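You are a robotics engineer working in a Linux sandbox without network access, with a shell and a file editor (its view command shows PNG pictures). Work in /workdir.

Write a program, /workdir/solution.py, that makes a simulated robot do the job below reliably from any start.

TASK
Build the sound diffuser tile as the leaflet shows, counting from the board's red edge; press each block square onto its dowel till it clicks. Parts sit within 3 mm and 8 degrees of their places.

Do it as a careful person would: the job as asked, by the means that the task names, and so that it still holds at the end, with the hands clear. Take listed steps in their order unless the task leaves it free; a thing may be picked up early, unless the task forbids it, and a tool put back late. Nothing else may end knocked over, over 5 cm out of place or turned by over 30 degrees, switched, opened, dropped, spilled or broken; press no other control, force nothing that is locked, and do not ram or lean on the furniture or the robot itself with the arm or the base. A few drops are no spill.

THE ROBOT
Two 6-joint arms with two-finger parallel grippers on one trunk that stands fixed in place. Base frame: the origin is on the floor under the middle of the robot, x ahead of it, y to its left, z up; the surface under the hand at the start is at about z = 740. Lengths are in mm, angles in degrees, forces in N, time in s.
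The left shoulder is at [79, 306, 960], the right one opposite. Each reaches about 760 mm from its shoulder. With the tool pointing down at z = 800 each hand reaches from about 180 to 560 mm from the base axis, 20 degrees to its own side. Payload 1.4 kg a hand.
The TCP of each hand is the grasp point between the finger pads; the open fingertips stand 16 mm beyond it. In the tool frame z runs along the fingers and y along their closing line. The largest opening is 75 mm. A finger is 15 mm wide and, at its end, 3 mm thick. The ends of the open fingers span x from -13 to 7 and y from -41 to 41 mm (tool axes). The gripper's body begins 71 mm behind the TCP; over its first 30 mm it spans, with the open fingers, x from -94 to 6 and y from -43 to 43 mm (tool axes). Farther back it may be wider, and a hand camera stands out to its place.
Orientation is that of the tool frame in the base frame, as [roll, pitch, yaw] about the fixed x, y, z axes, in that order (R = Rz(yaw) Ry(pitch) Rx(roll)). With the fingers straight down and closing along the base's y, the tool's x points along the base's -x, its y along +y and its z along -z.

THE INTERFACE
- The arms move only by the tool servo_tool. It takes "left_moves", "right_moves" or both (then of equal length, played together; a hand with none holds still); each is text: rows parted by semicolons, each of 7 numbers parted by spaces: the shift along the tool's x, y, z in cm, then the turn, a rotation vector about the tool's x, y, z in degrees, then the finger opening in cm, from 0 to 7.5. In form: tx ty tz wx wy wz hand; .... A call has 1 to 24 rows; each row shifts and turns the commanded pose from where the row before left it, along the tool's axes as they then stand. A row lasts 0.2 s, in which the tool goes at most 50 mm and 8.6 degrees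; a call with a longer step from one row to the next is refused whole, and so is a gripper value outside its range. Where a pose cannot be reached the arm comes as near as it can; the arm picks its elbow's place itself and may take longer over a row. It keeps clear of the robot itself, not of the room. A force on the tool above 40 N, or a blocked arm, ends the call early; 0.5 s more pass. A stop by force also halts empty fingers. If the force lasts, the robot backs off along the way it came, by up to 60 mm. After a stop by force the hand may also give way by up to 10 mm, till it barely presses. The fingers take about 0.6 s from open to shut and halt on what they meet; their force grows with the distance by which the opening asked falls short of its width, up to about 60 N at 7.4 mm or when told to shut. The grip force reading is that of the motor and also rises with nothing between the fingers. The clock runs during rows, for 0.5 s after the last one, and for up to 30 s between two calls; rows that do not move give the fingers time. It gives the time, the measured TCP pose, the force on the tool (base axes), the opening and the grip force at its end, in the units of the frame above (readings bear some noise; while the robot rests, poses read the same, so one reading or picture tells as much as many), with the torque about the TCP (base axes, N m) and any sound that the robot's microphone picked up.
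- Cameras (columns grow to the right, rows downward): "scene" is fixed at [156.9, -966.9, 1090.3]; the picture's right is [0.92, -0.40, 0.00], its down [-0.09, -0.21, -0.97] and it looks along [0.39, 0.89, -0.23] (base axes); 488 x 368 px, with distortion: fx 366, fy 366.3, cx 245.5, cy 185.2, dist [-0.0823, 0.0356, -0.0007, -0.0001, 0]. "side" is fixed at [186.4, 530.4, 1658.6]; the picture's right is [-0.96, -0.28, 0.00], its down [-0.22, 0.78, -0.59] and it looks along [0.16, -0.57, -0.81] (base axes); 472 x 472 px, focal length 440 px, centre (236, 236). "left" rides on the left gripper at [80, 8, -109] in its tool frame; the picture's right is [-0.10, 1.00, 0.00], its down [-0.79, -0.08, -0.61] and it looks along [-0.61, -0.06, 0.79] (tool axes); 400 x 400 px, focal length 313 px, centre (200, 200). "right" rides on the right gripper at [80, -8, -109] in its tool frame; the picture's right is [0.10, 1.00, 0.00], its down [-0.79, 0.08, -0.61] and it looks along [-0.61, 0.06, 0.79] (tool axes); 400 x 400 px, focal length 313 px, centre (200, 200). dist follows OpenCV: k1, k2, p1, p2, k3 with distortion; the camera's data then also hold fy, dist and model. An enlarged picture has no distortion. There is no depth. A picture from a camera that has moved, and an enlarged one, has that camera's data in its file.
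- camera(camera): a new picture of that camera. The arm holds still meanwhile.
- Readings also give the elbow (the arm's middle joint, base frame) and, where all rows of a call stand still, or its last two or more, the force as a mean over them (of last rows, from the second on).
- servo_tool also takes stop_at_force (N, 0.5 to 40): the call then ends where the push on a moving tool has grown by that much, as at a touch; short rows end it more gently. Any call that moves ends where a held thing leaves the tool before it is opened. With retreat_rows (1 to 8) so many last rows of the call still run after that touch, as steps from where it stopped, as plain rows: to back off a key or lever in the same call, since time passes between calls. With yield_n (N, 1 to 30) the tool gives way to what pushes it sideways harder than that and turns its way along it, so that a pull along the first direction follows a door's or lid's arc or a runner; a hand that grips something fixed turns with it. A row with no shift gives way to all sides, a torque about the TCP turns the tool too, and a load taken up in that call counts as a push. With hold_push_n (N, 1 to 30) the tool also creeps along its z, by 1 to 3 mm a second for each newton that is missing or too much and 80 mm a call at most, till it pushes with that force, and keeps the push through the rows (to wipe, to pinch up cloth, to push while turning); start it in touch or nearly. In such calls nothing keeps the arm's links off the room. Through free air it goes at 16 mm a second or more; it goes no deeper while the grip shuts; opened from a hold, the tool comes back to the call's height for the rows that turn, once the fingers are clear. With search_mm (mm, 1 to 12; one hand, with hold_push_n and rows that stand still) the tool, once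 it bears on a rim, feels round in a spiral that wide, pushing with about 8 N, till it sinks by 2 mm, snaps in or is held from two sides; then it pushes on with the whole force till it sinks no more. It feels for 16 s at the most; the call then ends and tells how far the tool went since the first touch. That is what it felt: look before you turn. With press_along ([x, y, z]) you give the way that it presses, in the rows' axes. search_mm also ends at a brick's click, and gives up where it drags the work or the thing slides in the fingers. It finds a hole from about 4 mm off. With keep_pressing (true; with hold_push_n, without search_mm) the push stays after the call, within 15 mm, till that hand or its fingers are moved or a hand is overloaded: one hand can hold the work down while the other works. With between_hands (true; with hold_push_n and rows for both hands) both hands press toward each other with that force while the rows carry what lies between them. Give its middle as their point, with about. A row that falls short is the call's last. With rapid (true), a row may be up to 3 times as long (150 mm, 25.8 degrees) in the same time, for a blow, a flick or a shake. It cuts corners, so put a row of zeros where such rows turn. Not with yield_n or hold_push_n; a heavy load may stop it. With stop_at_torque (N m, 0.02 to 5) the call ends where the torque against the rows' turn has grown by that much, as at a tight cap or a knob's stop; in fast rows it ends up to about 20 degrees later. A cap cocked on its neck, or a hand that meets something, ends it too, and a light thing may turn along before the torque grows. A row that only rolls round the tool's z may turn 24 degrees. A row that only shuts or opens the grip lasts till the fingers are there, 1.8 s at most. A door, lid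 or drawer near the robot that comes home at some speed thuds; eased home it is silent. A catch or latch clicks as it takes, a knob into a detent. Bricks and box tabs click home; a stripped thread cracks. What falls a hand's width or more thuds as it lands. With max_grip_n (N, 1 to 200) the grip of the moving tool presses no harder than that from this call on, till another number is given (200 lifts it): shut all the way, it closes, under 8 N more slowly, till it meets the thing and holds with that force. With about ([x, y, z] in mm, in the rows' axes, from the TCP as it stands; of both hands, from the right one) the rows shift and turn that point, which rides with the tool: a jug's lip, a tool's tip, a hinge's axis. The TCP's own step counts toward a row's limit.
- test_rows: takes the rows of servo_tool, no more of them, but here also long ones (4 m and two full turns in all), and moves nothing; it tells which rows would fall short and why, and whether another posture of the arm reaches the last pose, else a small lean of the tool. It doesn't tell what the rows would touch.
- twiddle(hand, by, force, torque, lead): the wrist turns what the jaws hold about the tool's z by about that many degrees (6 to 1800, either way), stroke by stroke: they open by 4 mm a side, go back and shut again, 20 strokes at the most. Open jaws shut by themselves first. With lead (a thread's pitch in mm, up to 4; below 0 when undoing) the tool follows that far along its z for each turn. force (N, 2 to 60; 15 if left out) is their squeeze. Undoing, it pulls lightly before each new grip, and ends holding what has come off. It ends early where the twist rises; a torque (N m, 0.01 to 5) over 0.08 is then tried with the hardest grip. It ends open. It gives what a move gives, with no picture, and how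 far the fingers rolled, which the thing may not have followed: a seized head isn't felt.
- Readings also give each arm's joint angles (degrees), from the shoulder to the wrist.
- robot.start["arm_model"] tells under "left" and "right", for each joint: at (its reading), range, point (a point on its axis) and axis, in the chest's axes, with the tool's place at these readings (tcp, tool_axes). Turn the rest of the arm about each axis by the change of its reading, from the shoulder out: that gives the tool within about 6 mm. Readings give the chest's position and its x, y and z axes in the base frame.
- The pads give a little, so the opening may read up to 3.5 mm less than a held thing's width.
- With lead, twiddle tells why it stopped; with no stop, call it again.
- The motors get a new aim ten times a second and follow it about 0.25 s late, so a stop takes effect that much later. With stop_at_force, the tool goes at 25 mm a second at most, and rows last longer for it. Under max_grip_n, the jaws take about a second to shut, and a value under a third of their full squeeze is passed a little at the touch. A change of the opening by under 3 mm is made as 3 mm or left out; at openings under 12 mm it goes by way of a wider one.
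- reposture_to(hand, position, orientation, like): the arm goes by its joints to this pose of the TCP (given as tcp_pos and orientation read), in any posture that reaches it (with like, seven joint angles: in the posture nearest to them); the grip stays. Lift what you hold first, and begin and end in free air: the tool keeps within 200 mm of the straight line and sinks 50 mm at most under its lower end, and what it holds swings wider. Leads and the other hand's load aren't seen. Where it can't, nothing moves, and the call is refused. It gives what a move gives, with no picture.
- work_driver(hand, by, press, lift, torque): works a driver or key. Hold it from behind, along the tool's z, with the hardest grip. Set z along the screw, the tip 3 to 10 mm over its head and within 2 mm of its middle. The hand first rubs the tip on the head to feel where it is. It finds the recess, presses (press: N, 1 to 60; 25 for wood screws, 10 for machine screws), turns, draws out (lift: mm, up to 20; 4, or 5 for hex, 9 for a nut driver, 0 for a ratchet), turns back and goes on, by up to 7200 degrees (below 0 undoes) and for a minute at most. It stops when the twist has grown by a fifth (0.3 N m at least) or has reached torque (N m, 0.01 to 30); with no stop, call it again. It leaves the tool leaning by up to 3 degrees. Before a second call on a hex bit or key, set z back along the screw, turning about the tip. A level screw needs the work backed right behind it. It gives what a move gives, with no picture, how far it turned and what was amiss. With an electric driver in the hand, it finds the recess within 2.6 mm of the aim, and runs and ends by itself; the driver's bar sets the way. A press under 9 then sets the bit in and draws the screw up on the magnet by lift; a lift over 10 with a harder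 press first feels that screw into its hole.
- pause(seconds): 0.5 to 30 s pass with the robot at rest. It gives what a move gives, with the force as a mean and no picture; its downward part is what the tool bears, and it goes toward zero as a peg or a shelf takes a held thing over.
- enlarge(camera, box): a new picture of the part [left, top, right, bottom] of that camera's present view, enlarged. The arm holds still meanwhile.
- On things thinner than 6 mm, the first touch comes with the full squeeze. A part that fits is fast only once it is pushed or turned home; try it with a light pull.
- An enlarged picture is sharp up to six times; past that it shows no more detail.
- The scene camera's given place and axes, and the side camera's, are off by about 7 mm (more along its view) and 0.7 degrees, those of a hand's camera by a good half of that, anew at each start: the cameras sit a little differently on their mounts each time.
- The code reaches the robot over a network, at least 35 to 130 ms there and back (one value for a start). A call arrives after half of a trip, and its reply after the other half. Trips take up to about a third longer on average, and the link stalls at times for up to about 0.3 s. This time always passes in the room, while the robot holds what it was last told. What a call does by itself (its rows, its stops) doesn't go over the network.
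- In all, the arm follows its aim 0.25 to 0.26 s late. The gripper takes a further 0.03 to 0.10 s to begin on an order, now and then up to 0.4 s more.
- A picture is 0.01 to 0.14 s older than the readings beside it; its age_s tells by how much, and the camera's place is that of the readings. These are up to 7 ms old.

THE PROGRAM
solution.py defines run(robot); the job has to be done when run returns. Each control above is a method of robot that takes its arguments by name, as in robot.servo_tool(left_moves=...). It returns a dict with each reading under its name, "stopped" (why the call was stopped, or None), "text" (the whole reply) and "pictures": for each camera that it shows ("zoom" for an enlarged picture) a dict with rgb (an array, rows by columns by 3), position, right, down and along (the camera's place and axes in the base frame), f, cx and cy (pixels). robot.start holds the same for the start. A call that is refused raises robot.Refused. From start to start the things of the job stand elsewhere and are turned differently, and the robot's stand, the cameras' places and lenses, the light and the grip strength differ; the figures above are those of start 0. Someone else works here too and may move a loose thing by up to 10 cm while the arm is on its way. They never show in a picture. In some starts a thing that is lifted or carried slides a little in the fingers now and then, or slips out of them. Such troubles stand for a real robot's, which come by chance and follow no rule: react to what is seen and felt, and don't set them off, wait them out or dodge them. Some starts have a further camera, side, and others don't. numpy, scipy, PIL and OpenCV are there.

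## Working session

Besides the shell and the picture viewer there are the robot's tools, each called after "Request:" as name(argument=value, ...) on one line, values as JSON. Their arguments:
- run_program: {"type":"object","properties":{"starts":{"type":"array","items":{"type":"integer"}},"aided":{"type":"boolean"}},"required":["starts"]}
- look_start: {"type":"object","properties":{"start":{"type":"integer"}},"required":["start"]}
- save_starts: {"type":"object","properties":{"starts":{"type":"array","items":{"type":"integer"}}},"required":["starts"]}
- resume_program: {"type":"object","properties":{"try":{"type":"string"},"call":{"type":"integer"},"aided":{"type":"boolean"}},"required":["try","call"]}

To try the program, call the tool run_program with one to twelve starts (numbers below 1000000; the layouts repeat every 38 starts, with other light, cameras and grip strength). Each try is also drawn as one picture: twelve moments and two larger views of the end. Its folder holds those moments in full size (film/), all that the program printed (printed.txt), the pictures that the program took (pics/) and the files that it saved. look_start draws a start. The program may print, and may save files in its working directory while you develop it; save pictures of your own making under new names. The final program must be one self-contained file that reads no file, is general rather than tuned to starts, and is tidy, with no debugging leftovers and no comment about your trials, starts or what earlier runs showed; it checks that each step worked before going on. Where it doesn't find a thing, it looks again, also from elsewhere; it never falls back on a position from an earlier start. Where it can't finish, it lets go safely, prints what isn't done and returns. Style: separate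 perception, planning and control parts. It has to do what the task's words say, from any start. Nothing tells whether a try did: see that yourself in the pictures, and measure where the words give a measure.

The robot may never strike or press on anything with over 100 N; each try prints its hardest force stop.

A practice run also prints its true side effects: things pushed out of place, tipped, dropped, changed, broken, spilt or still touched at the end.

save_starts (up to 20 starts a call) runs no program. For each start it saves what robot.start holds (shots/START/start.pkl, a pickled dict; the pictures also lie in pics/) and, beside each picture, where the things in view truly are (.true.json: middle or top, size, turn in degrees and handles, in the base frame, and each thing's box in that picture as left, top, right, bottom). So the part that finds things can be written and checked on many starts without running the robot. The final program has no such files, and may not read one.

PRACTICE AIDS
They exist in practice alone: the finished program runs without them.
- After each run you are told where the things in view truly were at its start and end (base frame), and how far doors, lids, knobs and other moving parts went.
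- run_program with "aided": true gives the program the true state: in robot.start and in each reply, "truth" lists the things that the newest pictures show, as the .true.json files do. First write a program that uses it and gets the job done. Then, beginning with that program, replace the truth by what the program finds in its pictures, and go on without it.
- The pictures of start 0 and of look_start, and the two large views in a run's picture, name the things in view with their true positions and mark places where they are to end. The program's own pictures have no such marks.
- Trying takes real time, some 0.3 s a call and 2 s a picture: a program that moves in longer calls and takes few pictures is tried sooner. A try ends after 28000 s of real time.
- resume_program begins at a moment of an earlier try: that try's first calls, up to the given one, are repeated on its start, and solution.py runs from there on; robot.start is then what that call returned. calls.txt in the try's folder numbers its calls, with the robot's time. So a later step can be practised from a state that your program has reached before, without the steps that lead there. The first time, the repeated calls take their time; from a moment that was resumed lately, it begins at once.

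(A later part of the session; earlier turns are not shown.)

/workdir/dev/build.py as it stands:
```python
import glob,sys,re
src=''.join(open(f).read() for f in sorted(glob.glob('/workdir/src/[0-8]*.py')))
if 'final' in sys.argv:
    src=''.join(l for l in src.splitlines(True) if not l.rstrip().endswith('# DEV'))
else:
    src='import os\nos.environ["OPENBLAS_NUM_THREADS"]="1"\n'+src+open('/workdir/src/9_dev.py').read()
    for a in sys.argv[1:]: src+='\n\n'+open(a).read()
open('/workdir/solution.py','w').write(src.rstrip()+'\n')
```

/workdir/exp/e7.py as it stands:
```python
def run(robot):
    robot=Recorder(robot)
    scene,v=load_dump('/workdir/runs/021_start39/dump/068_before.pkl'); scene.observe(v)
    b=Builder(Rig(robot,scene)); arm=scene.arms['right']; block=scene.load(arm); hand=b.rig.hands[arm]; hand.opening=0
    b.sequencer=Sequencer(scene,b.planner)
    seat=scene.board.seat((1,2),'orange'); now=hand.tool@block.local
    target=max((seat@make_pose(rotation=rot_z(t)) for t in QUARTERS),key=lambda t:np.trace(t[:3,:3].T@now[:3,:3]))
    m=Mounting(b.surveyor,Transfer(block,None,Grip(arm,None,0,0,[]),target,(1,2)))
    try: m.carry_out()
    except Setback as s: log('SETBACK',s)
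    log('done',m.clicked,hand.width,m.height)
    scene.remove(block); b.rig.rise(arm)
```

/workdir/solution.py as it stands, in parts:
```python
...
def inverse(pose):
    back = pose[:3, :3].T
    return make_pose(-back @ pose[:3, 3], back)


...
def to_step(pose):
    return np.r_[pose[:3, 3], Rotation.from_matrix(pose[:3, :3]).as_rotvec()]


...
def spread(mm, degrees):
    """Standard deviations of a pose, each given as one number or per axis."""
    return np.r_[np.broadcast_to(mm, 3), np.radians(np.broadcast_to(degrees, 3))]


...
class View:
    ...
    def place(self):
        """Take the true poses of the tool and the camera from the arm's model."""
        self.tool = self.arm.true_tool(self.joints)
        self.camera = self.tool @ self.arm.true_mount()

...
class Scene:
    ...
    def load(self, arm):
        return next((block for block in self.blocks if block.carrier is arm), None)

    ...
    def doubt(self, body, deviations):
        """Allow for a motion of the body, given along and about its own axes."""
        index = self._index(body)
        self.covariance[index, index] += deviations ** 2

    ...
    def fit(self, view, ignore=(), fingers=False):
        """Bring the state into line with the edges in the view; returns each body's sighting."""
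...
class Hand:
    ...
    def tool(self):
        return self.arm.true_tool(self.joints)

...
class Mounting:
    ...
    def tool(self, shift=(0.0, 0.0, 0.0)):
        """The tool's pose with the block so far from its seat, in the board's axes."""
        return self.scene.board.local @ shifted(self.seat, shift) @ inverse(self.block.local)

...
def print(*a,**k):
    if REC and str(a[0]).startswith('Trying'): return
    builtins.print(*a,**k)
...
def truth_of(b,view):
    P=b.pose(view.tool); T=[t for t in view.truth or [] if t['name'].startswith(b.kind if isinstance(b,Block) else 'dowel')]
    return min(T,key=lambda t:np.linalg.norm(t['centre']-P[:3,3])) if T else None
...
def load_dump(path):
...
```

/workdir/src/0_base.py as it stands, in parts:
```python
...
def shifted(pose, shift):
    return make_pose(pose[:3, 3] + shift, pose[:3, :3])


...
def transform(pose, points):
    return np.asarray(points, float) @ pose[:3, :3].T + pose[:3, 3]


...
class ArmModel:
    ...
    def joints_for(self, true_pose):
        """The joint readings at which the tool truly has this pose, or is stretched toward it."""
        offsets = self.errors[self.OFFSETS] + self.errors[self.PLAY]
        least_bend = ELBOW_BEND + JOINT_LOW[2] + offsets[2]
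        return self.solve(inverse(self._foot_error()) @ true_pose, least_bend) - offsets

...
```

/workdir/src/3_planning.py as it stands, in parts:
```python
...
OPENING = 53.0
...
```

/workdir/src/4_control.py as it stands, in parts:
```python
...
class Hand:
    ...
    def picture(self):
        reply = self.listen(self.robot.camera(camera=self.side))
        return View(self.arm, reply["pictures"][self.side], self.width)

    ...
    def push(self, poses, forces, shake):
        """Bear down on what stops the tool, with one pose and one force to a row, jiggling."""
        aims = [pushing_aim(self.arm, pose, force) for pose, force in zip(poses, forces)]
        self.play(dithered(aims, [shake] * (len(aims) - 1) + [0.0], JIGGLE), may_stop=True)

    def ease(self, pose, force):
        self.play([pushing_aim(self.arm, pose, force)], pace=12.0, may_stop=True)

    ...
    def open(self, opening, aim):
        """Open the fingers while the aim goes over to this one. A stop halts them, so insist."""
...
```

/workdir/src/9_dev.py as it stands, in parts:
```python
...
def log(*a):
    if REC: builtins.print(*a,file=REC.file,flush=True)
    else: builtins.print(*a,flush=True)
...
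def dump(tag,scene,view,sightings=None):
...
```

View /workdir/view/a.png

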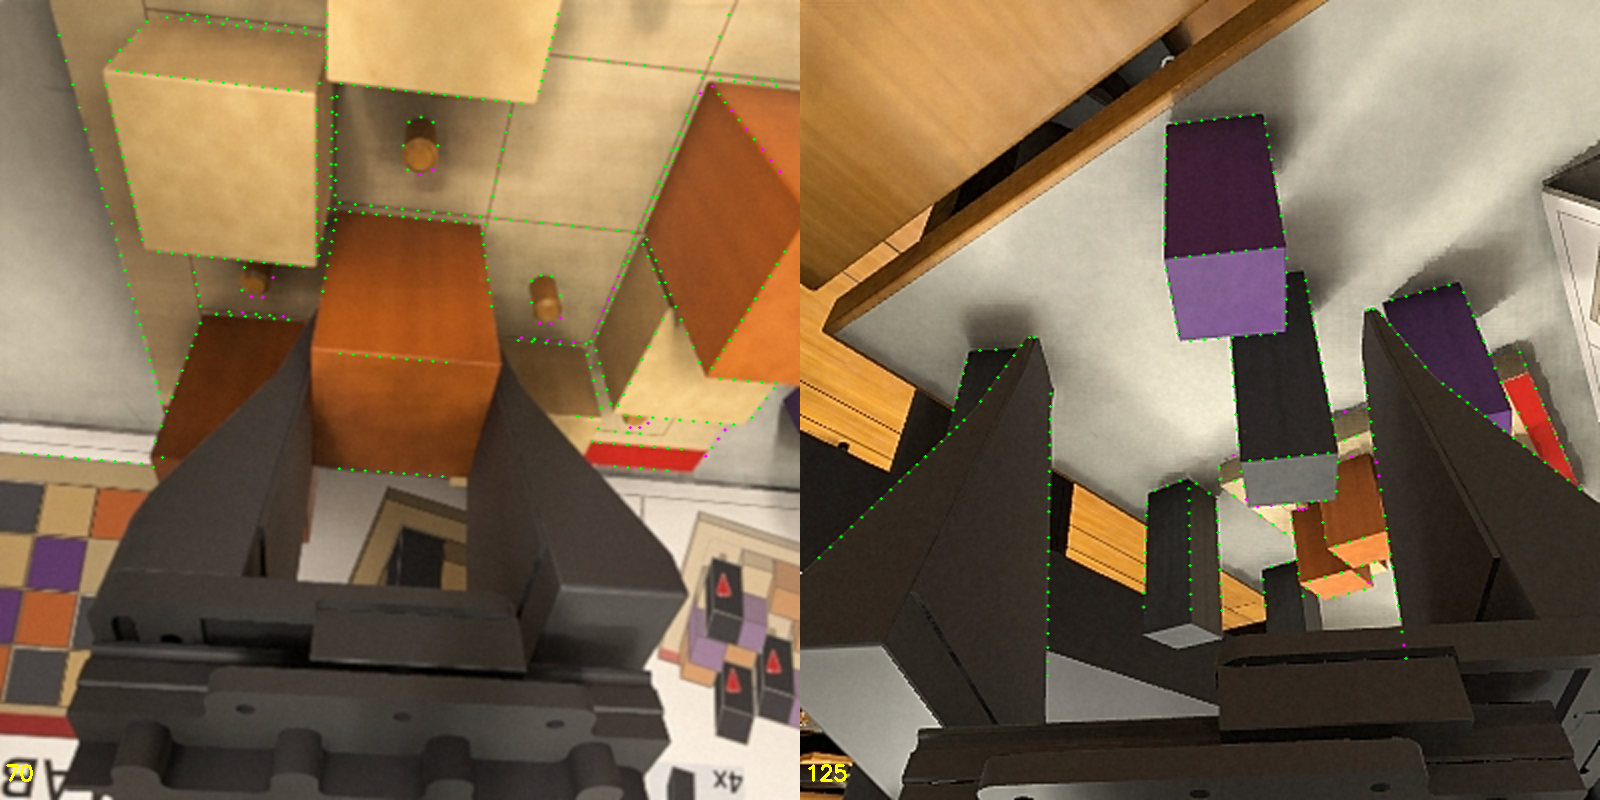

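```bash
cd /workdir && cat > dev/h2.py <<'E'
import sys,glob; sys.path.insert(0,'/workdir')
from solution import *
np.set_printoptions(precision=2)
for a in sys.argv[1:]:
    r,k=a.split(':'); f=glob.glob('/workdir/runs/%s/dump/%03d_*'%(r,int(k)))[0]
    sc,v=load_dump(f); L=sc.load(v.arm); v.arm.errors[18:]=0; v.place(); B0=sc.board.local; T0=v.tool.copy()
    sc.covariance[:]=0; sc._renew_play=lambda v:None
    for i in range(3):
        sc.doubt(sc.board,spread(3,1.5)); sc.doubt(L,spread(2,2)); S=sc.fit(v,ignore=[b for b in sc.bodies if b.carrier is None and b is not sc.board])
    T=B0@inverse(sc.board.local)@T0   # tool if the board is where it was
    t=truth_of(L,v)
    print(a,'tool true-read: shift',T[:3,3]-T0[:3,3],'rot',np.degrees(to_step(T@inverse(T0))[3:]),'| block z in tool',np.degrees(L.local[:2,2]),L.local[:3,3],'| lean world',np.degrees((T@L.local)[:2,2]),'truth',t['tilt'])
E
python3 dev/h2.py 021_start39:{65,66,67,68,69,70,72,73,75,76,77,80} 024_start39:{1,2} 021_start39:{121,123,124}
```

```text
021_start39:65 tool true-read: shift [-1.43  1.29 -0.03] rot [-0.13 -0.17  0.25] | block z in tool [-8.66 -0.25] [-1.26  0.31 17.86] | lean world [-0.01  1.27] truth 1
021_start39:66 tool true-read: shift [-0.44 -1.29 -0.24] rot [0.16 0.03 0.12] | block z in tool [-8.72 -0.26] [-0.69  0.12 16.66] | lean world [-0.26 -0.19] truth 1
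021_start39:67 tool true-read: shift [-0.08 -0.51 -0.67] rot [-0.05  0.1  -0.04] | block z in tool [-8.74 -0.46] [-0.67  0.06 16.65] | lean world [ 0.01 -0.22] truth 1
021_start39:68 tool true-read: shift [-0.76 -0.06 -0.52] rot [-0.01  0.14  0.04] | block z in tool [-8.86 -0.58] [-0.98  0.14 17.26] | lean world [ 0.04 -0.25] truth 1
021_start39:69 tool true-read: shift [-0.8   0.73 -0.44] rot [-0.05  0.13 -0.01] | block z in tool [-8.96 -0.66] [-1.17  0.22 17.67] | lean world [-0.26  0.36] truth 2
021_start39:70 tool true-read: shift [-0.67 -0.02 -0.17] rot [-0.02  0.11  0.01] | block z in tool [-8.84 -0.11] [-1.01  0.22 17.25] | lean world [-0.98  0.53] truth 2
021_start39:72 tool true-read: shift [-0.57  0.37 -0.32] rot [-0.02  0.02 -0.04] | block z in tool [-8.77 -0.44] [-1.1   0.21 17.42] | lean world [-0.88 -0.11] truth 2
021_start39:73 tool true-read: shift [-0.04 -1.07  0.21] rot [-0.07  0.01 -0.34] | block z in tool [-8.71 -0.27] [-0.77  0.18 16.81] | lean world [ 0.55 -0.01] truth 0
021_start39:75 tool true-read: shift [ 0.05 -0.48 -0.39] rot [-0.11  0.05 -0.17] | block z in tool [-8.57 -0.26] [-0.67  0.1  16.6 ] | lean world [-0.1   0.21] truth 1
021_start39:76 tool true-read: shift [-0.94  0.28 -0.3 ] rot [-0.06  0.08  0.12] | block z in tool [-8.68 -0.26] [-0.95  0.12 17.17] | lean world [0.21 0.13] truth 1
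021_start39:77 tool true-read: shift [-0.27  0.42 -0.45] rot [-0.07  0.1  -0.03] | block z in tool [-8.85 -0.72] [-1.26  0.18 17.78] | lean world [-0.35  0.08] truth 2
021_start39:80 tool true-read: shift [-0.61  0.19 -0.24] rot [-0.08  0.01 -0.01] | block z in tool [-8.56 -0.46] [-1.28  0.24 17.72] | lean world [-0.94  0.06] truth 2
024_start39:1 tool true-read: shift [-0.32  0.11 -0.42] rot [-0.06  0.11 -0.02] | block z in tool [-7.69 -0.56] [-1.63  0.17 17.98] | lean world [-1.62 -0.73] truth 3
024_start39:2 tool true-read: shift [-0.34 -0.53 -0.61] rot [-0.03  0.12 -0.14] | block z in tool [-6.33 -0.46] [-1.96  0.15 18.09] | lean world [-2.06 -0.88] truth 3
021_start39:121 tool true-read: shift [1.04 0.1  0.04] rot [-0.1  -0.    0.08] | block z in tool [-8.83 -0.24] [-3.    0.1  18.91] | lean world [0.55 0.5 ] truth 0
021_start39:123 tool true-read: shift [0.03 0.94 0.32] rot [-0.   -0.09  0.04] | block z in tool [-8.86  0.37] [-2.7 -0.  18.4] | lean world [-0.24 -0.21] truth 1
021_start39:124 tool true-read: shift [ 1.01 -0.51 -0.22] rot [-0.1  -0.02 -0.1 ] | block z in tool [-9.    0.39] [-2.56 -0.01 18.3 ] | lean world [0.19 0.3 ] truth 1
```

```bash
cd /workdir && python3 - <<'E'
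s=open('exp/e7.py').read()
s=s[:s.index('    try: m.carry')]+'''    def report(tag):
        v=hand.picture(); t=truth_of(block,v); dump('x',scene,v)
        log(tag,m.clicked,'F',hand.reply['right_contact_force'],'foot',transform(hand.tool,m.foot)-transform(m.tool(),m.foot),'lean',np.degrees((hand.tool@block.local)[:2,2]),'truth',t['centre'],t['tilt'])
    report('start')
    for f in (8,14,21):
        hand.push([m.tool()]*5,[f]*5,0.5); report(f)
    last=np.zeros(3)
    for s in ((4,0),(8,0),(12,0),(16,0),(0,0),(-8,0),(0,-8),(8,-8),(0,8),(8,8)):
        if m.clicked: break
        s=np.r_[s,0]; hand.push([shifted(m.tool(),x) for x in np.linspace(last,s,7)],[21]*7,0.8); last=s; report(s)
    rest=m.rest; hand.ease(rest,2.5); report('eased'); hand.open(OPENING,arm.joints_for(rest)); report('open')
'''
open('exp/e8.py','w').write(s)
E
python3 dev/build.py exp/e8.py
```

```text
(no output)
```

Request:
resume_program(try="021_start39", call=291, aided=true)

```text
start 39: the program ran to its end; ended at 584 s after 33 calls; force stops 0; side effects: none; picture: runs/025_start39/film.png
truly, at the start (base frame, mm): dowel board middle [372.0, -85.0, 756.0], turned -89.0 degrees; purple block middle [390.0, 205.0, 780.0], turned 153.0 degrees; beige block middle [223.0, -190.0, 755.0], turned 51.0 degrees; grey block middle [304.0, -280.0, 792.0], turned -87.0 degrees; orange block middle [603.0, -356.0, 767.0], turned -127.0 degrees; beige block middle [422.0, -248.0, 755.0], turned -129.0 degrees; grey block middle [369.0, 125.0, 792.0], turned 155.0 degrees; orange block middle [303.0, 61.0, 767.0], turned -20.0 degrees; purple block middle [415.0, -323.0, 780.0], turned 20.0 degrees; orange block middle [219.0, -14.0, 767.0], turned -50.0 degrees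; purple block middle [432.0, 69.0, 780.0], turned -13.0 degrees; beige block middle [212.0, -308.0, 755.0], turned 85.0 degrees; grey block middle [442.0, -414.0, 792.0], turned 116.0 degrees; orange block middle [351.0, -360.0, 767.0], turned 164.0 degrees; beige block middle [490.0, 184.0, 755.0], turned 49.0 degrees; grey block middle [225.0, 161.0, 792.0], turned -30.0 degrees
truly, at the end (base frame, mm): dowel board middle [372.0, -85.0, 756.0], turned -89.0 degrees; purple block middle [390.0, 205.0, 780.0], turned 153.0 degrees; beige block middle [391.0, -25.0, 775.0], turned 90.0 degrees; grey block middle [513.0, -365.0, 792.0], turned -180.0 degrees; orange block middle [603.0, -356.0, 767.0], turned -127.0 degrees; beige block middle [432.0, -64.0, 775.0], turned -89.0 degrees; grey block middle [369.0, 125.0, 792.0], turned 155.0 degrees; orange block middle [433.0, -144.0, 788.0], turned -88.0 degrees; purple block middle [415.0, -323.0, 780.0], turned 20.0 degrees; orange block middle [392.0, -105.0, 789.0], turned -92.0 degrees; purple block middle [432.0, 69.0, 780.0], turned -13.0 degrees; beige block middle [312.0, -106.0, 775.0], turned -90.0 degrees; grey block middle [442.0, -414.0, 792.0], turned 116.0 degrees; orange block middle [351.0, -25.0, 788.0], turned -89.0 degrees; beige block middle [353.0, -145.0, 775.0], turned 1.0 degrees; grey block middle [225.0, 161.0, 792.0], turned -30.0 degrees
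```

```bash
cd /workdir && d=$(ls -d runs/* | tail -1); echo $d; cut -c1-200 $d/log.txt; python3 dev/h2.py $(for k in $(seq 1 $(ls $d/dump | wc -l)); do echo ${d#runs/}:$k; done) | cut -c12-
```

```text
runs/025_start39
start False F [-1.2, -0.4, 0.0] foot [0.6 0.3 3.2] lean [ 0.2 -0.4] truth [391.0, -105.0, 792.0] 1
8 False F [0.0, 0.3, 9.7] foot [ 0.7 -0.8  0.5] lean [-0.3  0.3] truth [391.0, -105.0, 790.0] 1
14 False F [-0.1, -0.4, 14.3] foot [-0.2 -0.8 -0.3] lean [-0.2  0.5] truth [391.0, -105.0, 790.0] 1
21 False F [-4.4, -0.7, 22.8] foot [-0.3 -1.8 -2.2] lean [-0.5  0.9] truth [391.0, -104.0, 789.0] 2
[4 0 0] False F [-3.7, 1.6, 21.2] foot [-0.2 -1.9 -2.3] lean [0.1 1.1] truth [391.0, -104.0, 789.0] 2
[8 0 0] False F [-5.6, 1.1, 21.6] foot [-0.4 -1.9 -2.4] lean [0.9 1.4] truth [391.0, -104.0, 789.0] 2
[12  0  0] False F [-6.1, 1.9, 22.2] foot [-0.9 -2.2 -2.2] lean [1.8 1.8] truth [391.0, -104.0, 789.0] 2
[16  0  0] False F [-4.7, 2.9, 23.7] foot [-1.3 -2.  -2.2] lean [2.2 1.8] truth [391.0, -104.0, 789.0] 2
[0 0 0] False F [-0.2, 1.0, 21.6] foot [-1.7 -1.8 -2.4] lean [0.3 0.8] truth [391.0, -104.0, 789.0] 3
[-8  0  0] False F [4.8, 0.3, 20.4] foot [-3.6 -0.4 -2.6] lean [-0.6  0.1] truth [391.0, -105.0, 789.0] 4
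[ 0 -8  0] False F [-1.2, 2.2, 21.4] foot [-0.2 -2.  -2.6] lean [-0.7  0. ] truth [391.0, -104.0, 789.0] 3
[ 8 -8  0] False F [-5.4, 3.3, 22.2] foot [-0.7 -2.2 -2.4] lean [0.6 0.4] truth [391.0, -104.0, 789.0] 3
[0 8 0] False F [-2.0, -1.9, 22.0] foot [-2.5  0.7 -2.4] lean [0.6 0.7] truth [391.0, -104.0, 789.0] 3
[8 8 0] False F [-4.4, -2.0, 22.0] foot [-2.3  0.  -2.5] lean [1.7 1.7] truth [391.0, -104.0, 789.0] 2
eased False F [-3.0, -1.7, 1.6] foot [-1.8  0.3 -0.2] lean [1.6 1.6] truth [391.0, -104.0, 789.0] 2
open False F [-0.4, -0.7, -0.2] foot [-3.4 -0.3 -0.9] lean [2.  1.6] truth [392.0, -105.0, 789.0] 0
:1 tool true-read: shift [-0.09 -0.2  -0.39] rot [-0.08  0.14 -0.03] | block z in tool [-8.81 -0.17] [-0.98  0.22 17.2 ] | lean world [ 0.25 -0.03] truth 1
:2 tool true-read: shift [-0.14  0.59  0.28] rot [-0.04 -0.01 -0.08] | block z in tool [-8.95 -0.52] [-1.14  0.18 17.57] | lean world [-0.21  0.22] truth 1
:3 tool true-read: shift [ 0.75 -0.29  0.86] rot [ 0.03 -0.07 -0.27] | block z in tool [-8.97 -0.58] [-1.19  0.2  17.7 ] | lean world [-0.2   0.24] truth 1
:4 tool true-read: shift [0.6  1.15 1.83] rot [ 0.06 -0.28 -0.13] | block z in tool [-8.94 -0.45] [-1.19  0.2  17.68] | lean world [-0.77  0.73] truth 2
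:5 tool true-read: shift [0.31 1.25 1.48] rot [ 0.09 -0.24 -0.13] | block z in tool [-8.9  -0.77] [-1.16  0.18 17.58] | lean world [-0.17  0.7 ] truth 2
:6 tool true-read: shift [0.09 1.19 2.08] rot [ 0.04 -0.28 -0.14] | block z in tool [-8.53 -0.9 ] [-1.25  0.21 17.62] | lean world [0.1  0.96] truth 2
:7 tool true-read: shift [-0.24  1.41  1.86] rot [ 0.03 -0.25 -0.12] | block z in tool [-7.59 -1.19] [-1.6   0.18 17.93] | lean world [0.1  1.03] truth 2
:8 tool true-read: shift [-0.43  1.3   2.02] rot [ 0.06 -0.19 -0.14] | block z in tool [-6.89 -1.16] [-1.8   0.14 18.06] | lean world [-0.16  1.07] truth 2
:9 tool true-read: shift [0.23 1.17 1.73] rot [ 0.14 -0.15 -0.11] | block z in tool [-6.64 -0.92] [-1.8   0.18 17.96] | lean world [-2.14  0.17] truth 3
:10 tool true-read: shift [ 2.35 -0.21  1.98] rot [ 0.29 -0.27 -0.31] | block z in tool [-7.13 -0.89] [-1.87  0.18 18.12] | lean world [-2.77 -0.63] truth 4
:11 tool true-read: shift [0.02 2.08 1.68] rot [ 0.24 -0.13 -0.05] | block z in tool [-7.62 -0.76] [-1.81  0.15 18.02] | lean world [-2.17 -0.61] truth 3
:12 tool true-read: shift [-0.48  2.09  1.73] rot [ 0.21 -0.16 -0.09] | block z in tool [-7.05 -0.69] [-1.83  0.15 17.87] | lean world [-1.47  0.01] truth 3
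:13 tool true-read: shift [ 1.52 -1.1   1.8 ] rot [ 0.16 -0.16 -0.51] | block z in tool [-7.03 -0.66] [-1.85  0.17 17.88] | lean world [-1.54  0.42] truth 3
:14 tool true-read: shift [ 0.94 -0.6   1.89] rot [ 0.12 -0.17 -0.5 ] | block z in tool [-6.85 -0.95] [-1.9   0.13 17.9 ] | lean world [-0.59  1.08] truth 2
:15 tool true-read: shift [ 0.32 -0.77 -0.26] rot [-0.04  0.03 -0.35] | block z in tool [-6.88 -1.07] [-1.93  0.1  17.95] | lean world [-0.57  1.11] truth 2
:16 tool true-read: shift [ 0.   -0.66 -0.48] rot [-0.07  0.07 -0.25] | block z in tool [-7.82 -2.36] [-4.26 -0.04 16.49] | lean world [ 0.81 -0.15] truth 0
```

```bash
cd /workdir; ls; wc -l src/*.py; ls runs | tail -20
```

```text
dev
exp
pics
runs
shots
solution.py
src
start0
view
   247 src/0_base.py
   623 src/1_view.py
   312 src/2_find.py
   476 src/3_planning.py
   167 src/4_control.py
   552 src/5_job.py
    90 src/9_dev.py
  2467 total
016_start7
016_start8
017_start8
018_start3
019_start3
020_start3
021_start38
021_start39
021_start41
021_start46
021_start48
021_start51
021_start53
021_start61
022_start39
022_start53
022_start61
023_start39
024_start39
025_start39
```

```bash
cd /workdir; cat src/0_base.py src/4_control.py
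```

```text
"""Build the sound diffuser tile: read the leaflet, then press every block onto its dowel.

The parts, in order: geometry, robot model, perception, planning, control, the job.
Lengths are in mm, angles in radians unless a name or a comment says degrees.
"""
import functools
import itertools
from collections import Counter, namedtuple

import cv2
import numpy as np
from scipy.spatial.transform import Rotation

TABLE_Z = 740.0
BLOCK_WIDTH = 38.0
BLOCK_HEIGHTS = {"beige": 30.0, "orange": 55.0, "purple": 80.0, "grey": 105.0}  # leaflet's order
BOARD_SIZE = (200.0, 200.0, 20.0)  # the red edge lies at the board's +y
RED_WIDTH = 13.4
PITCH = 40.0
DOWEL_RADIUS, DOWEL_HEIGHT = 4.0, 12.0
CELLS = list(itertools.product(range(4), range(4)))  # (row from the red edge, column)
LEAFLET_SIZE = (420.0, 297.0, 4.0)
LEAFLET_LEAN = np.radians(30.0)
PLAN_MIDDLE, PLAN_SCALE = (127.5, -85.5), 0.52  # the leaflet's view "from above"


# ======================================================================================
# Geometry
# ======================================================================================

def rot_x(angle):
    c, s = np.cos(angle), np.sin(angle)
    return np.array([[1.0, 0, 0], [0, c, -s], [0, s, c]])


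def rot_y(angle):
    c, s = np.cos(angle), np.sin(angle)
    return np.array([[c, 0, s], [0, 1.0, 0], [-s, 0, c]])


def rot_z(angle):
    c, s = np.cos(angle), np.sin(angle)
    return np.array([[c, -s, 0], [s, c, 0], [0, 0, 1.0]])


def make_pose(position=(0, 0, 0), rotation=None):
    pose = np.eye(4)
    pose[:3, 3] = position
    if rotation is not None:
        pose[:3, :3] = rotation
    return pose


def inverse(pose):
    back = pose[:3, :3].T
    return make_pose(-back @ pose[:3, 3], back)


def from_step(step):
    """The pose given by a shift and a rotation vector."""
    return make_pose(step[:3], cv2.Rodrigues(np.array(step[3:6], float))[0])


def to_step(pose):
    return np.r_[pose[:3, 3], Rotation.from_matrix(pose[:3, :3]).as_rotvec()]


def shifted(pose, shift):
    return make_pose(pose[:3, 3] + shift, pose[:3, :3])


def raised(pose, height):
    return shifted(pose, (0, 0, height))


def transform(pose, points):
    return np.asarray(points, float) @ pose[:3, :3].T + pose[:3, 3]


def adjoint(pose):
    """Carries a small motion given in the pose's own axes over to the base frame."""
    result = np.zeros((6, 6))
    result[:3, :3] = result[3:, 3:] = pose[:3, :3]
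    result[:3, 3:] = np.cross(pose[:3, 3], pose[:3, :3].T).T
    return result


def unit(vectors):
    return vectors / np.maximum(np.linalg.norm(vectors, axis=-1, keepdims=True), 1e-9)


def spread(mm, degrees):
    """Standard deviations of a pose, each given as one number or per axis."""
    return np.r_[np.broadcast_to(mm, 3), np.radians(np.broadcast_to(degrees, 3))]


def box_corners(size):
    return np.array(list(itertools.product((-0.5, 0.5), repeat=3))) * size


def cell_point(cell, height=0.0):
    """The middle of a cell, so high over the board's top, in the board's axes."""
    row, column = cell
    return np.array([(column - 1.5) * PITCH, (1.5 - row) * PITCH, BOARD_SIZE[2] / 2 + height])


# ======================================================================================
# Robot model
# ======================================================================================

SIDES = {"left": 1.0, "right": -1.0}
TOOL_DOWN = np.diag([-1.0, 1.0, -1.0])
# Joint angles count from the posture with the upper arm upright and the tool straight down.
# The elbow is kept well short of straight, where the arm strays from its readings.
JOINT_LOW = np.radians([-147, -87, -58, -177, -87, -117])
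JOINT_HIGH = np.radians([147, 117, 84, -3, 87, 117])
JOINT_STIFFNESS = np.array([80.0, 80.0, 80.0, 10.0, 10.0, 10.0]) * 1000  # N mm per radian
FLEX = 0.17  # mm per newton that the arm bends unread
UPPER_ARM, FOREARM, WRIST_DROP = 264.0, (245.0, 0.0, 60.0), 74.0
WRIST_IN_TOOL = np.array([-44.0, 0.0, -166.3])
ELBOW_BEND = np.arctan2(FOREARM[0], FOREARM[2])  # from straight, at a joint angle of zero
FULL_OPENING = 75.0
FINGER_FRONT = 6.5
# A finger's cross sections in the tool frame: z, rear x, inner and outer y beyond the pad.
FINGER_SECTIONS = np.array([(16.0, -6.5, 0.0, 2.5), (-10.5, -28.0, 0.7, 7.3),
                            (-36.0, -54.0, 2.4, 17.9), (-52.0, -94.0, 4.0, 24.5),
                            (-72.0, -94.0, 4.0, 24.5)])


def finger_corners(sign, opening, section):
    z, rear, inner, outer = section
    return np.array([(x, sign * (opening / 2 + y), z) for x, y in
                     ((FINGER_FRONT, inner), (FINGER_FRONT, outer), (rear, outer), (rear, inner))])


def tool_rotation(yaw, tilt):
    """Fingers leaning by tilt toward the direction yaw; the closing line stays level."""
    return rot_z(yaw) @ rot_y(-tilt) @ TOOL_DOWN


def read_tool_pose(reply, side):
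    rotation = Rotation.from_euler("xyz", reply[side + "_orientation"], degrees=True)
    return make_pose(reply[side + "_tcp_pos"], rotation.as_matrix())


def read_camera_pose(picture):
    u, _, v = np.linalg.svd(np.array([picture["right"], picture["down"], picture["along"]]).T)
    return make_pose(picture["position"], u @ v)


class ArmModel:
    """An arm's kinematics, and the errors between its readings and where it truly is.

    The errors are joint offsets, the place of the arm's foot, the camera's seat on the
    tool and the play of the joints, six numbers each. The scene's filter estimates them.
    """
    OFFSETS, FOOT, SEAT, PLAY = (slice(i, i + 6) for i in range(0, 24, 6))
    PRIOR = np.r_[np.radians([0.7, 0.8, 0.8, 3, 3, 3]), spread([12, 6, 4], 0.7), spread(4.5, 0.35),
                  np.radians([0.06, 0.08, 0.1, 0.17, 0.17, 0.13])]

    def __init__(self, side, start):
        self.side, self.sign = side, SIDES[side]
        self.foot = make_pose((60.0, 300.0 * self.sign, round(start["chest position"][2])))
        self.mount = (inverse(read_tool_pose(start, side))
                      @ read_camera_pose(start["pictures"][side]))
        self.errors = np.zeros(24)
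        self.neutral = None

    def links(self, joints):
        """The frames of the six joints and of the tool."""
        steps = (((0, 0, 0), rot_z(joints[0])), ((20, 0, 0), rot_y(joints[1])),
                 ((0, 0, UPPER_ARM), rot_y(joints[2])), (FOREARM, rot_y(joints[3])),
                 ((0, 0, -WRIST_DROP), rot_x(joints[4])), ((0, 0, 0), rot_z(joints[5])),
                 (WRIST_IN_TOOL, TOOL_DOWN))
        frames = [self.foot]
        for position, rotation in steps:
            frames.append(frames[-1] @ make_pose(position, rotation))
        return frames[1:]

    def solve(self, pose, least_bend=0.0):
        """The joint angles at which the readings give this pose, or the nearest ones."""
        wrist = transform(pose, WRIST_IN_TOOL) - self.foot[:3, 3]
        swing = np.arctan2(wrist[1], wrist[0])
        m = rot_z(-swing) @ pose[:3, :3] @ TOOL_DOWN
        pitch = np.arctan2(m[0, 2], m[2, 2])
        out = np.hypot(wrist[0], wrist[1]) - 20 + WRIST_DROP * np.sin(pitch)
        up = wrist[2] + WRIST_DROP * np.cos(pitch)
        fore = np.hypot(FOREARM[0], FOREARM[2])
        cosine = (out ** 2 + up ** 2 - UPPER_ARM ** 2 - fore ** 2) / (2 * UPPER_ARM * fore)
        bend = max(np.arccos(min(1.0, max(-1.0, cosine))), least_bend)
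        shoulder = np.arctan2(out, up) - np.arctan2(fore * np.sin(bend),
                                                    UPPER_ARM + fore * np.cos(bend))
        elbow = bend - ELBOW_BEND
        return np.array([swing, shoulder, elbow, pitch - shoulder - elbow,
                         np.arcsin(min(1.0, max(-1.0, -m[1, 2]))), np.arctan2(m[1, 0], m[1, 1])])

    @staticmethod
    def reserve(joints):
        """How far the posture is from the joints' ends, in degrees; the elbow's count half."""
        return np.degrees(min(np.min((joints - JOINT_LOW) * (1, 1, 0.5, 1, 1, 1)),
                              np.min(JOINT_HIGH - joints)))

    def reaches(self, true_pose, reserve=0.1):
        return self.reserve(self.joints_for(true_pose)) >= reserve

    def _foot_error(self):
        error = from_step(self.errors[self.FOOT])
        error[:3, 3] += self.foot[:3, 3] - error[:3, :3] @ self.foot[:3, 3]
        return error

    def true_links(self, joints):
        error = self._foot_error()
        return [error @ frame for frame in
                self.links(joints + self.errors[self.OFFSETS] + self.errors[self.PLAY])]

    def true_tool(self, joints):
        return self.true_links(joints)[-1]

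    def true_mount(self):
        return from_step(self.errors[self.SEAT]) @ self.mount

    def joints_for(self, true_pose):
        """The joint readings at which the tool truly has this pose, or is stretched toward it."""
        offsets = self.errors[self.OFFSETS] + self.errors[self.PLAY]
        least_bend = ELBOW_BEND + JOINT_LOW[2] + offsets[2]
        return self.solve(inverse(self._foot_error()) @ true_pose, least_bend) - offsets

    def joint_motions(self, joints):
        """Columns: the motion of the tool, in the base frame, per radian of each joint."""
        frames = self.true_links(joints)
        axes = np.array([frame[:3, axis] for frame, axis in zip(frames, (2, 1, 1, 1, 0, 2))])
        return np.c_[np.cross([frame[:3, 3] for frame in frames[:6]], axes), axes].T

    def error_motions(self, joints):
        """How the tool and the camera move with each of the errors."""
        by_joint = self.joint_motions(joints)
        tool = np.c_[by_joint, adjoint(self.foot), np.zeros((6, 6)), by_joint]
        camera = tool.copy()
        camera[:, self.SEAT] = adjoint(self.true_tool(joints))
        return tool, camera

    def lead(self, joints, point, force):
        """How far the soft joints' aims must lead for the tool to exert a force at a point."""
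        wrench = np.r_[force, np.cross(point, force)]
        return wrench @ self.joint_motions(joints) / JOINT_STIFFNESS


# ======================================================================================
# Control
# ======================================================================================

MOST_ROWS = 24
DITHER = np.radians([0.6, -0.8, 0.8, 1.5, 1.5, 1.5])  # a little over the joints' dead bands
TREMBLE = DITHER * [[1], [-1]]
JIGGLE = np.r_[TREMBLE, TREMBLE * (-1, 1, 1, 1, -1, -1)]


class Setback(Exception):
    """A step went wrong; the job looks again and goes on from what it finds."""


def dithered(postures, shares, pattern=TREMBLE):
    """The postures with a shake laid over them, which keeps friction from holding joints back."""
    return [joints + share * shake
            for joints, share, shake in zip(postures, shares, itertools.cycle(pattern))]


class Hand:
    """Moves one arm along postures, and keeps its readings."""

    def __init__(self, robot, arm):
        self.robot, self.arm, self.side = robot, arm, arm.side
        self.reply = robot.start
        self.aim, self.opening = self.joints, FULL_OPENING
        self.clicks = 0  # heard while this hand moved, less the pops of blocks that came off again
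        self.anchor()

    @property
    def joints(self):
        return self.arm.solve(read_tool_pose(self.reply, self.side))

    @property
    def tool(self):
        return self.arm.true_tool(self.joints)

    @property
    def width(self):
        return self.reply[self.side + "_grip_width"]

    @property
    def holding(self):
        return self.opening == 0 and self.width > 20

    def listen(self, reply):
        for line in reply["text"].splitlines():
            if line.startswith("heard"):
                self.clicks += line.count("snap") + line.count("click") - line.count("pop")
        return reply

    def picture(self):
        reply = self.listen(self.robot.camera(camera=self.side))
        return View(self.arm, reply["pictures"][self.side], self.width)

    def anchor(self):
        """Make the present pose the commanded one, from which rows count."""
        self.aim = self.joints
        position, orientation, like = (list(self.reply[f"{self.side}_{name}"])
                                       for name in ("tcp_pos", "orientation", "joint angles"))
        try:
            self.reply = self.listen(self.robot.reposture_to(
                hand=self.side, position=position, orientation=orientation, like=like))
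        except self.robot.Refused:
            self.reply = self.listen(self.robot.pause(seconds=0.5))

    def play(self, way, opening=None, pace=45.0, may_stop=False):
        """Pass through the postures, one to a row unless that would be more than pace mm."""
        loaded = self.holding and not opening
        self.opening = self.opening if opening is None else opening
        postures = self.paced(np.clip(way, JOINT_LOW, JOINT_HIGH), pace)
        for first in range(0, len(postures), MOST_ROWS):
            trouble = self.send(postures[first:first + MOST_ROWS])
            if trouble:
                self.anchor()
            if loaded and not self.holding:
                raise Setback(f"the block slipped from the {self.side} hand")
            if trouble and may_stop:
                return
            if trouble:
                raise Setback(f"the {self.side} arm {trouble}")

    def send(self, postures):
        """Play one call's rows; returns what kept the arm from following them, or None."""
        poses = [self.arm.links(joints)[-1] for joints in (self.aim, *postures)]
        steps = [to_step(inverse(a) @ b) for a, b in zip(poses, poses[1:])]
        rows = [(*step[:3] / 10, *np.degrees(step[3:]), self.opening / 10) for step in steps]
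        text = ";".join(" ".join(f"{value:.5f}" for value in row) for row in rows)
        try:
            self.reply = self.listen(self.robot.servo_tool(**{self.side + "_moves": text}))
        except self.robot.Refused:
            return "refused a move"
        self.aim = postures[-1]
        if "out of reach" in self.reply["text"] or "short by" in self.reply["text"]:
            return "fell short of its aim"
        return "was stopped" if self.reply["stopped"] else None

    def paced(self, way, pace):
        """The way from the present aim, cut into rows of at most pace mm."""
        postures, last = [], self.aim
        for goal in way:
            poses = [self.arm.links(joints)[-1] for joints in np.linspace(last, goal, 7)]
            steps = np.array([to_step(inverse(a) @ b) for a, b in zip(poses, poses[1:])])
            count = 6 * max(np.linalg.norm(steps[:, :3], axis=1).max() / pace,
                            np.linalg.norm(steps[:, 3:], axis=1).max() / np.radians(7.5))
            postures += list(np.linspace(last, goal, int(count) + 2)[1:])
            last = goal
        return postures

    def travel(self, way, opening=None):
        """Follow a way of postures and come to rest at its end."""
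        postures = [self.aim] + self.paced(way, 38.0)
        easing = [0.3 * postures[-2] + 0.7 * postures[-1]]
        self.play(postures[1:-1] + easing + [way[-1]] * 2, opening)

    def line(self, start, goal, pace):
        """Postures, after the start, that take the tool straight to the goal pose."""
        shift = start[:3, 3] - goal[:3, 3]
        count = int(np.linalg.norm(shift) / pace) + 1
        return [self.arm.joints_for(shifted(goal, shift * (1 - index / count)))
                for index in range(1, count + 1)]

    def slide(self, goal, pace=15.0, shake=0.0, opening=None):
        """Move the tool in a straight line."""
        postures = self.paced(self.line(self.arm.true_tool(self.aim), goal, pace), 2 * pace)
        if shake:
            shares = [shake] * len(postures) + [0.6 * shake, 0.3 * shake, 0.0]
            postures = dithered(postures + [self.arm.joints_for(goal)] * 3, shares)
        self.play(postures, opening)

    def settle(self, goal, point, tolerance):
        """Bring a point of the tool frame to rest over its place at the goal pose."""
        correction = np.zeros(3)
        for attempt in range(7):
            miss = transform(self.tool, point) - transform(goal, point)
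            if max(np.hypot(*miss[:2]), 0.7 * abs(miss[2])) < tolerance * (1 + (attempt / 5) ** 2):
                log("   settle", attempt, miss)  # DEV
                return
            if np.linalg.norm(miss) > 16:
                break
            correction -= (0.4 if attempt else 0.25) * miss
            joints = self.arm.joints_for(shifted(goal, correction))
            self.play(dithered([joints] * 6, (1.0, 0.85, 0.65, 0.45, 0.2, 0.0)))
        log("NOTE settle", attempt, miss)  # DEV
        raise Setback(f"the {self.side} hand doesn't come to its aim")

    def push(self, poses, forces, shake):
        """Bear down on what stops the tool, with one pose and one force to a row, jiggling."""
        aims = [pushing_aim(self.arm, pose, force) for pose, force in zip(poses, forces)]
        self.play(dithered(aims, [shake] * (len(aims) - 1) + [0.0], JIGGLE), may_stop=True)

    def ease(self, pose, force):
        self.play([pushing_aim(self.arm, pose, force)], pace=12.0, may_stop=True)

    def shut(self):
        self.play([self.aim] * 2, 0.0)

    def open(self, opening, aim):
        """Open the fingers while the aim goes over to this one. A stop halts them, so insist."""
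        for _ in range(3):
            self.play(np.linspace(self.aim, aim, 3), opening, may_stop=True)
            if self.width > opening - 4:
                return
        raise Setback(f"the {self.side} hand doesn't open")
```

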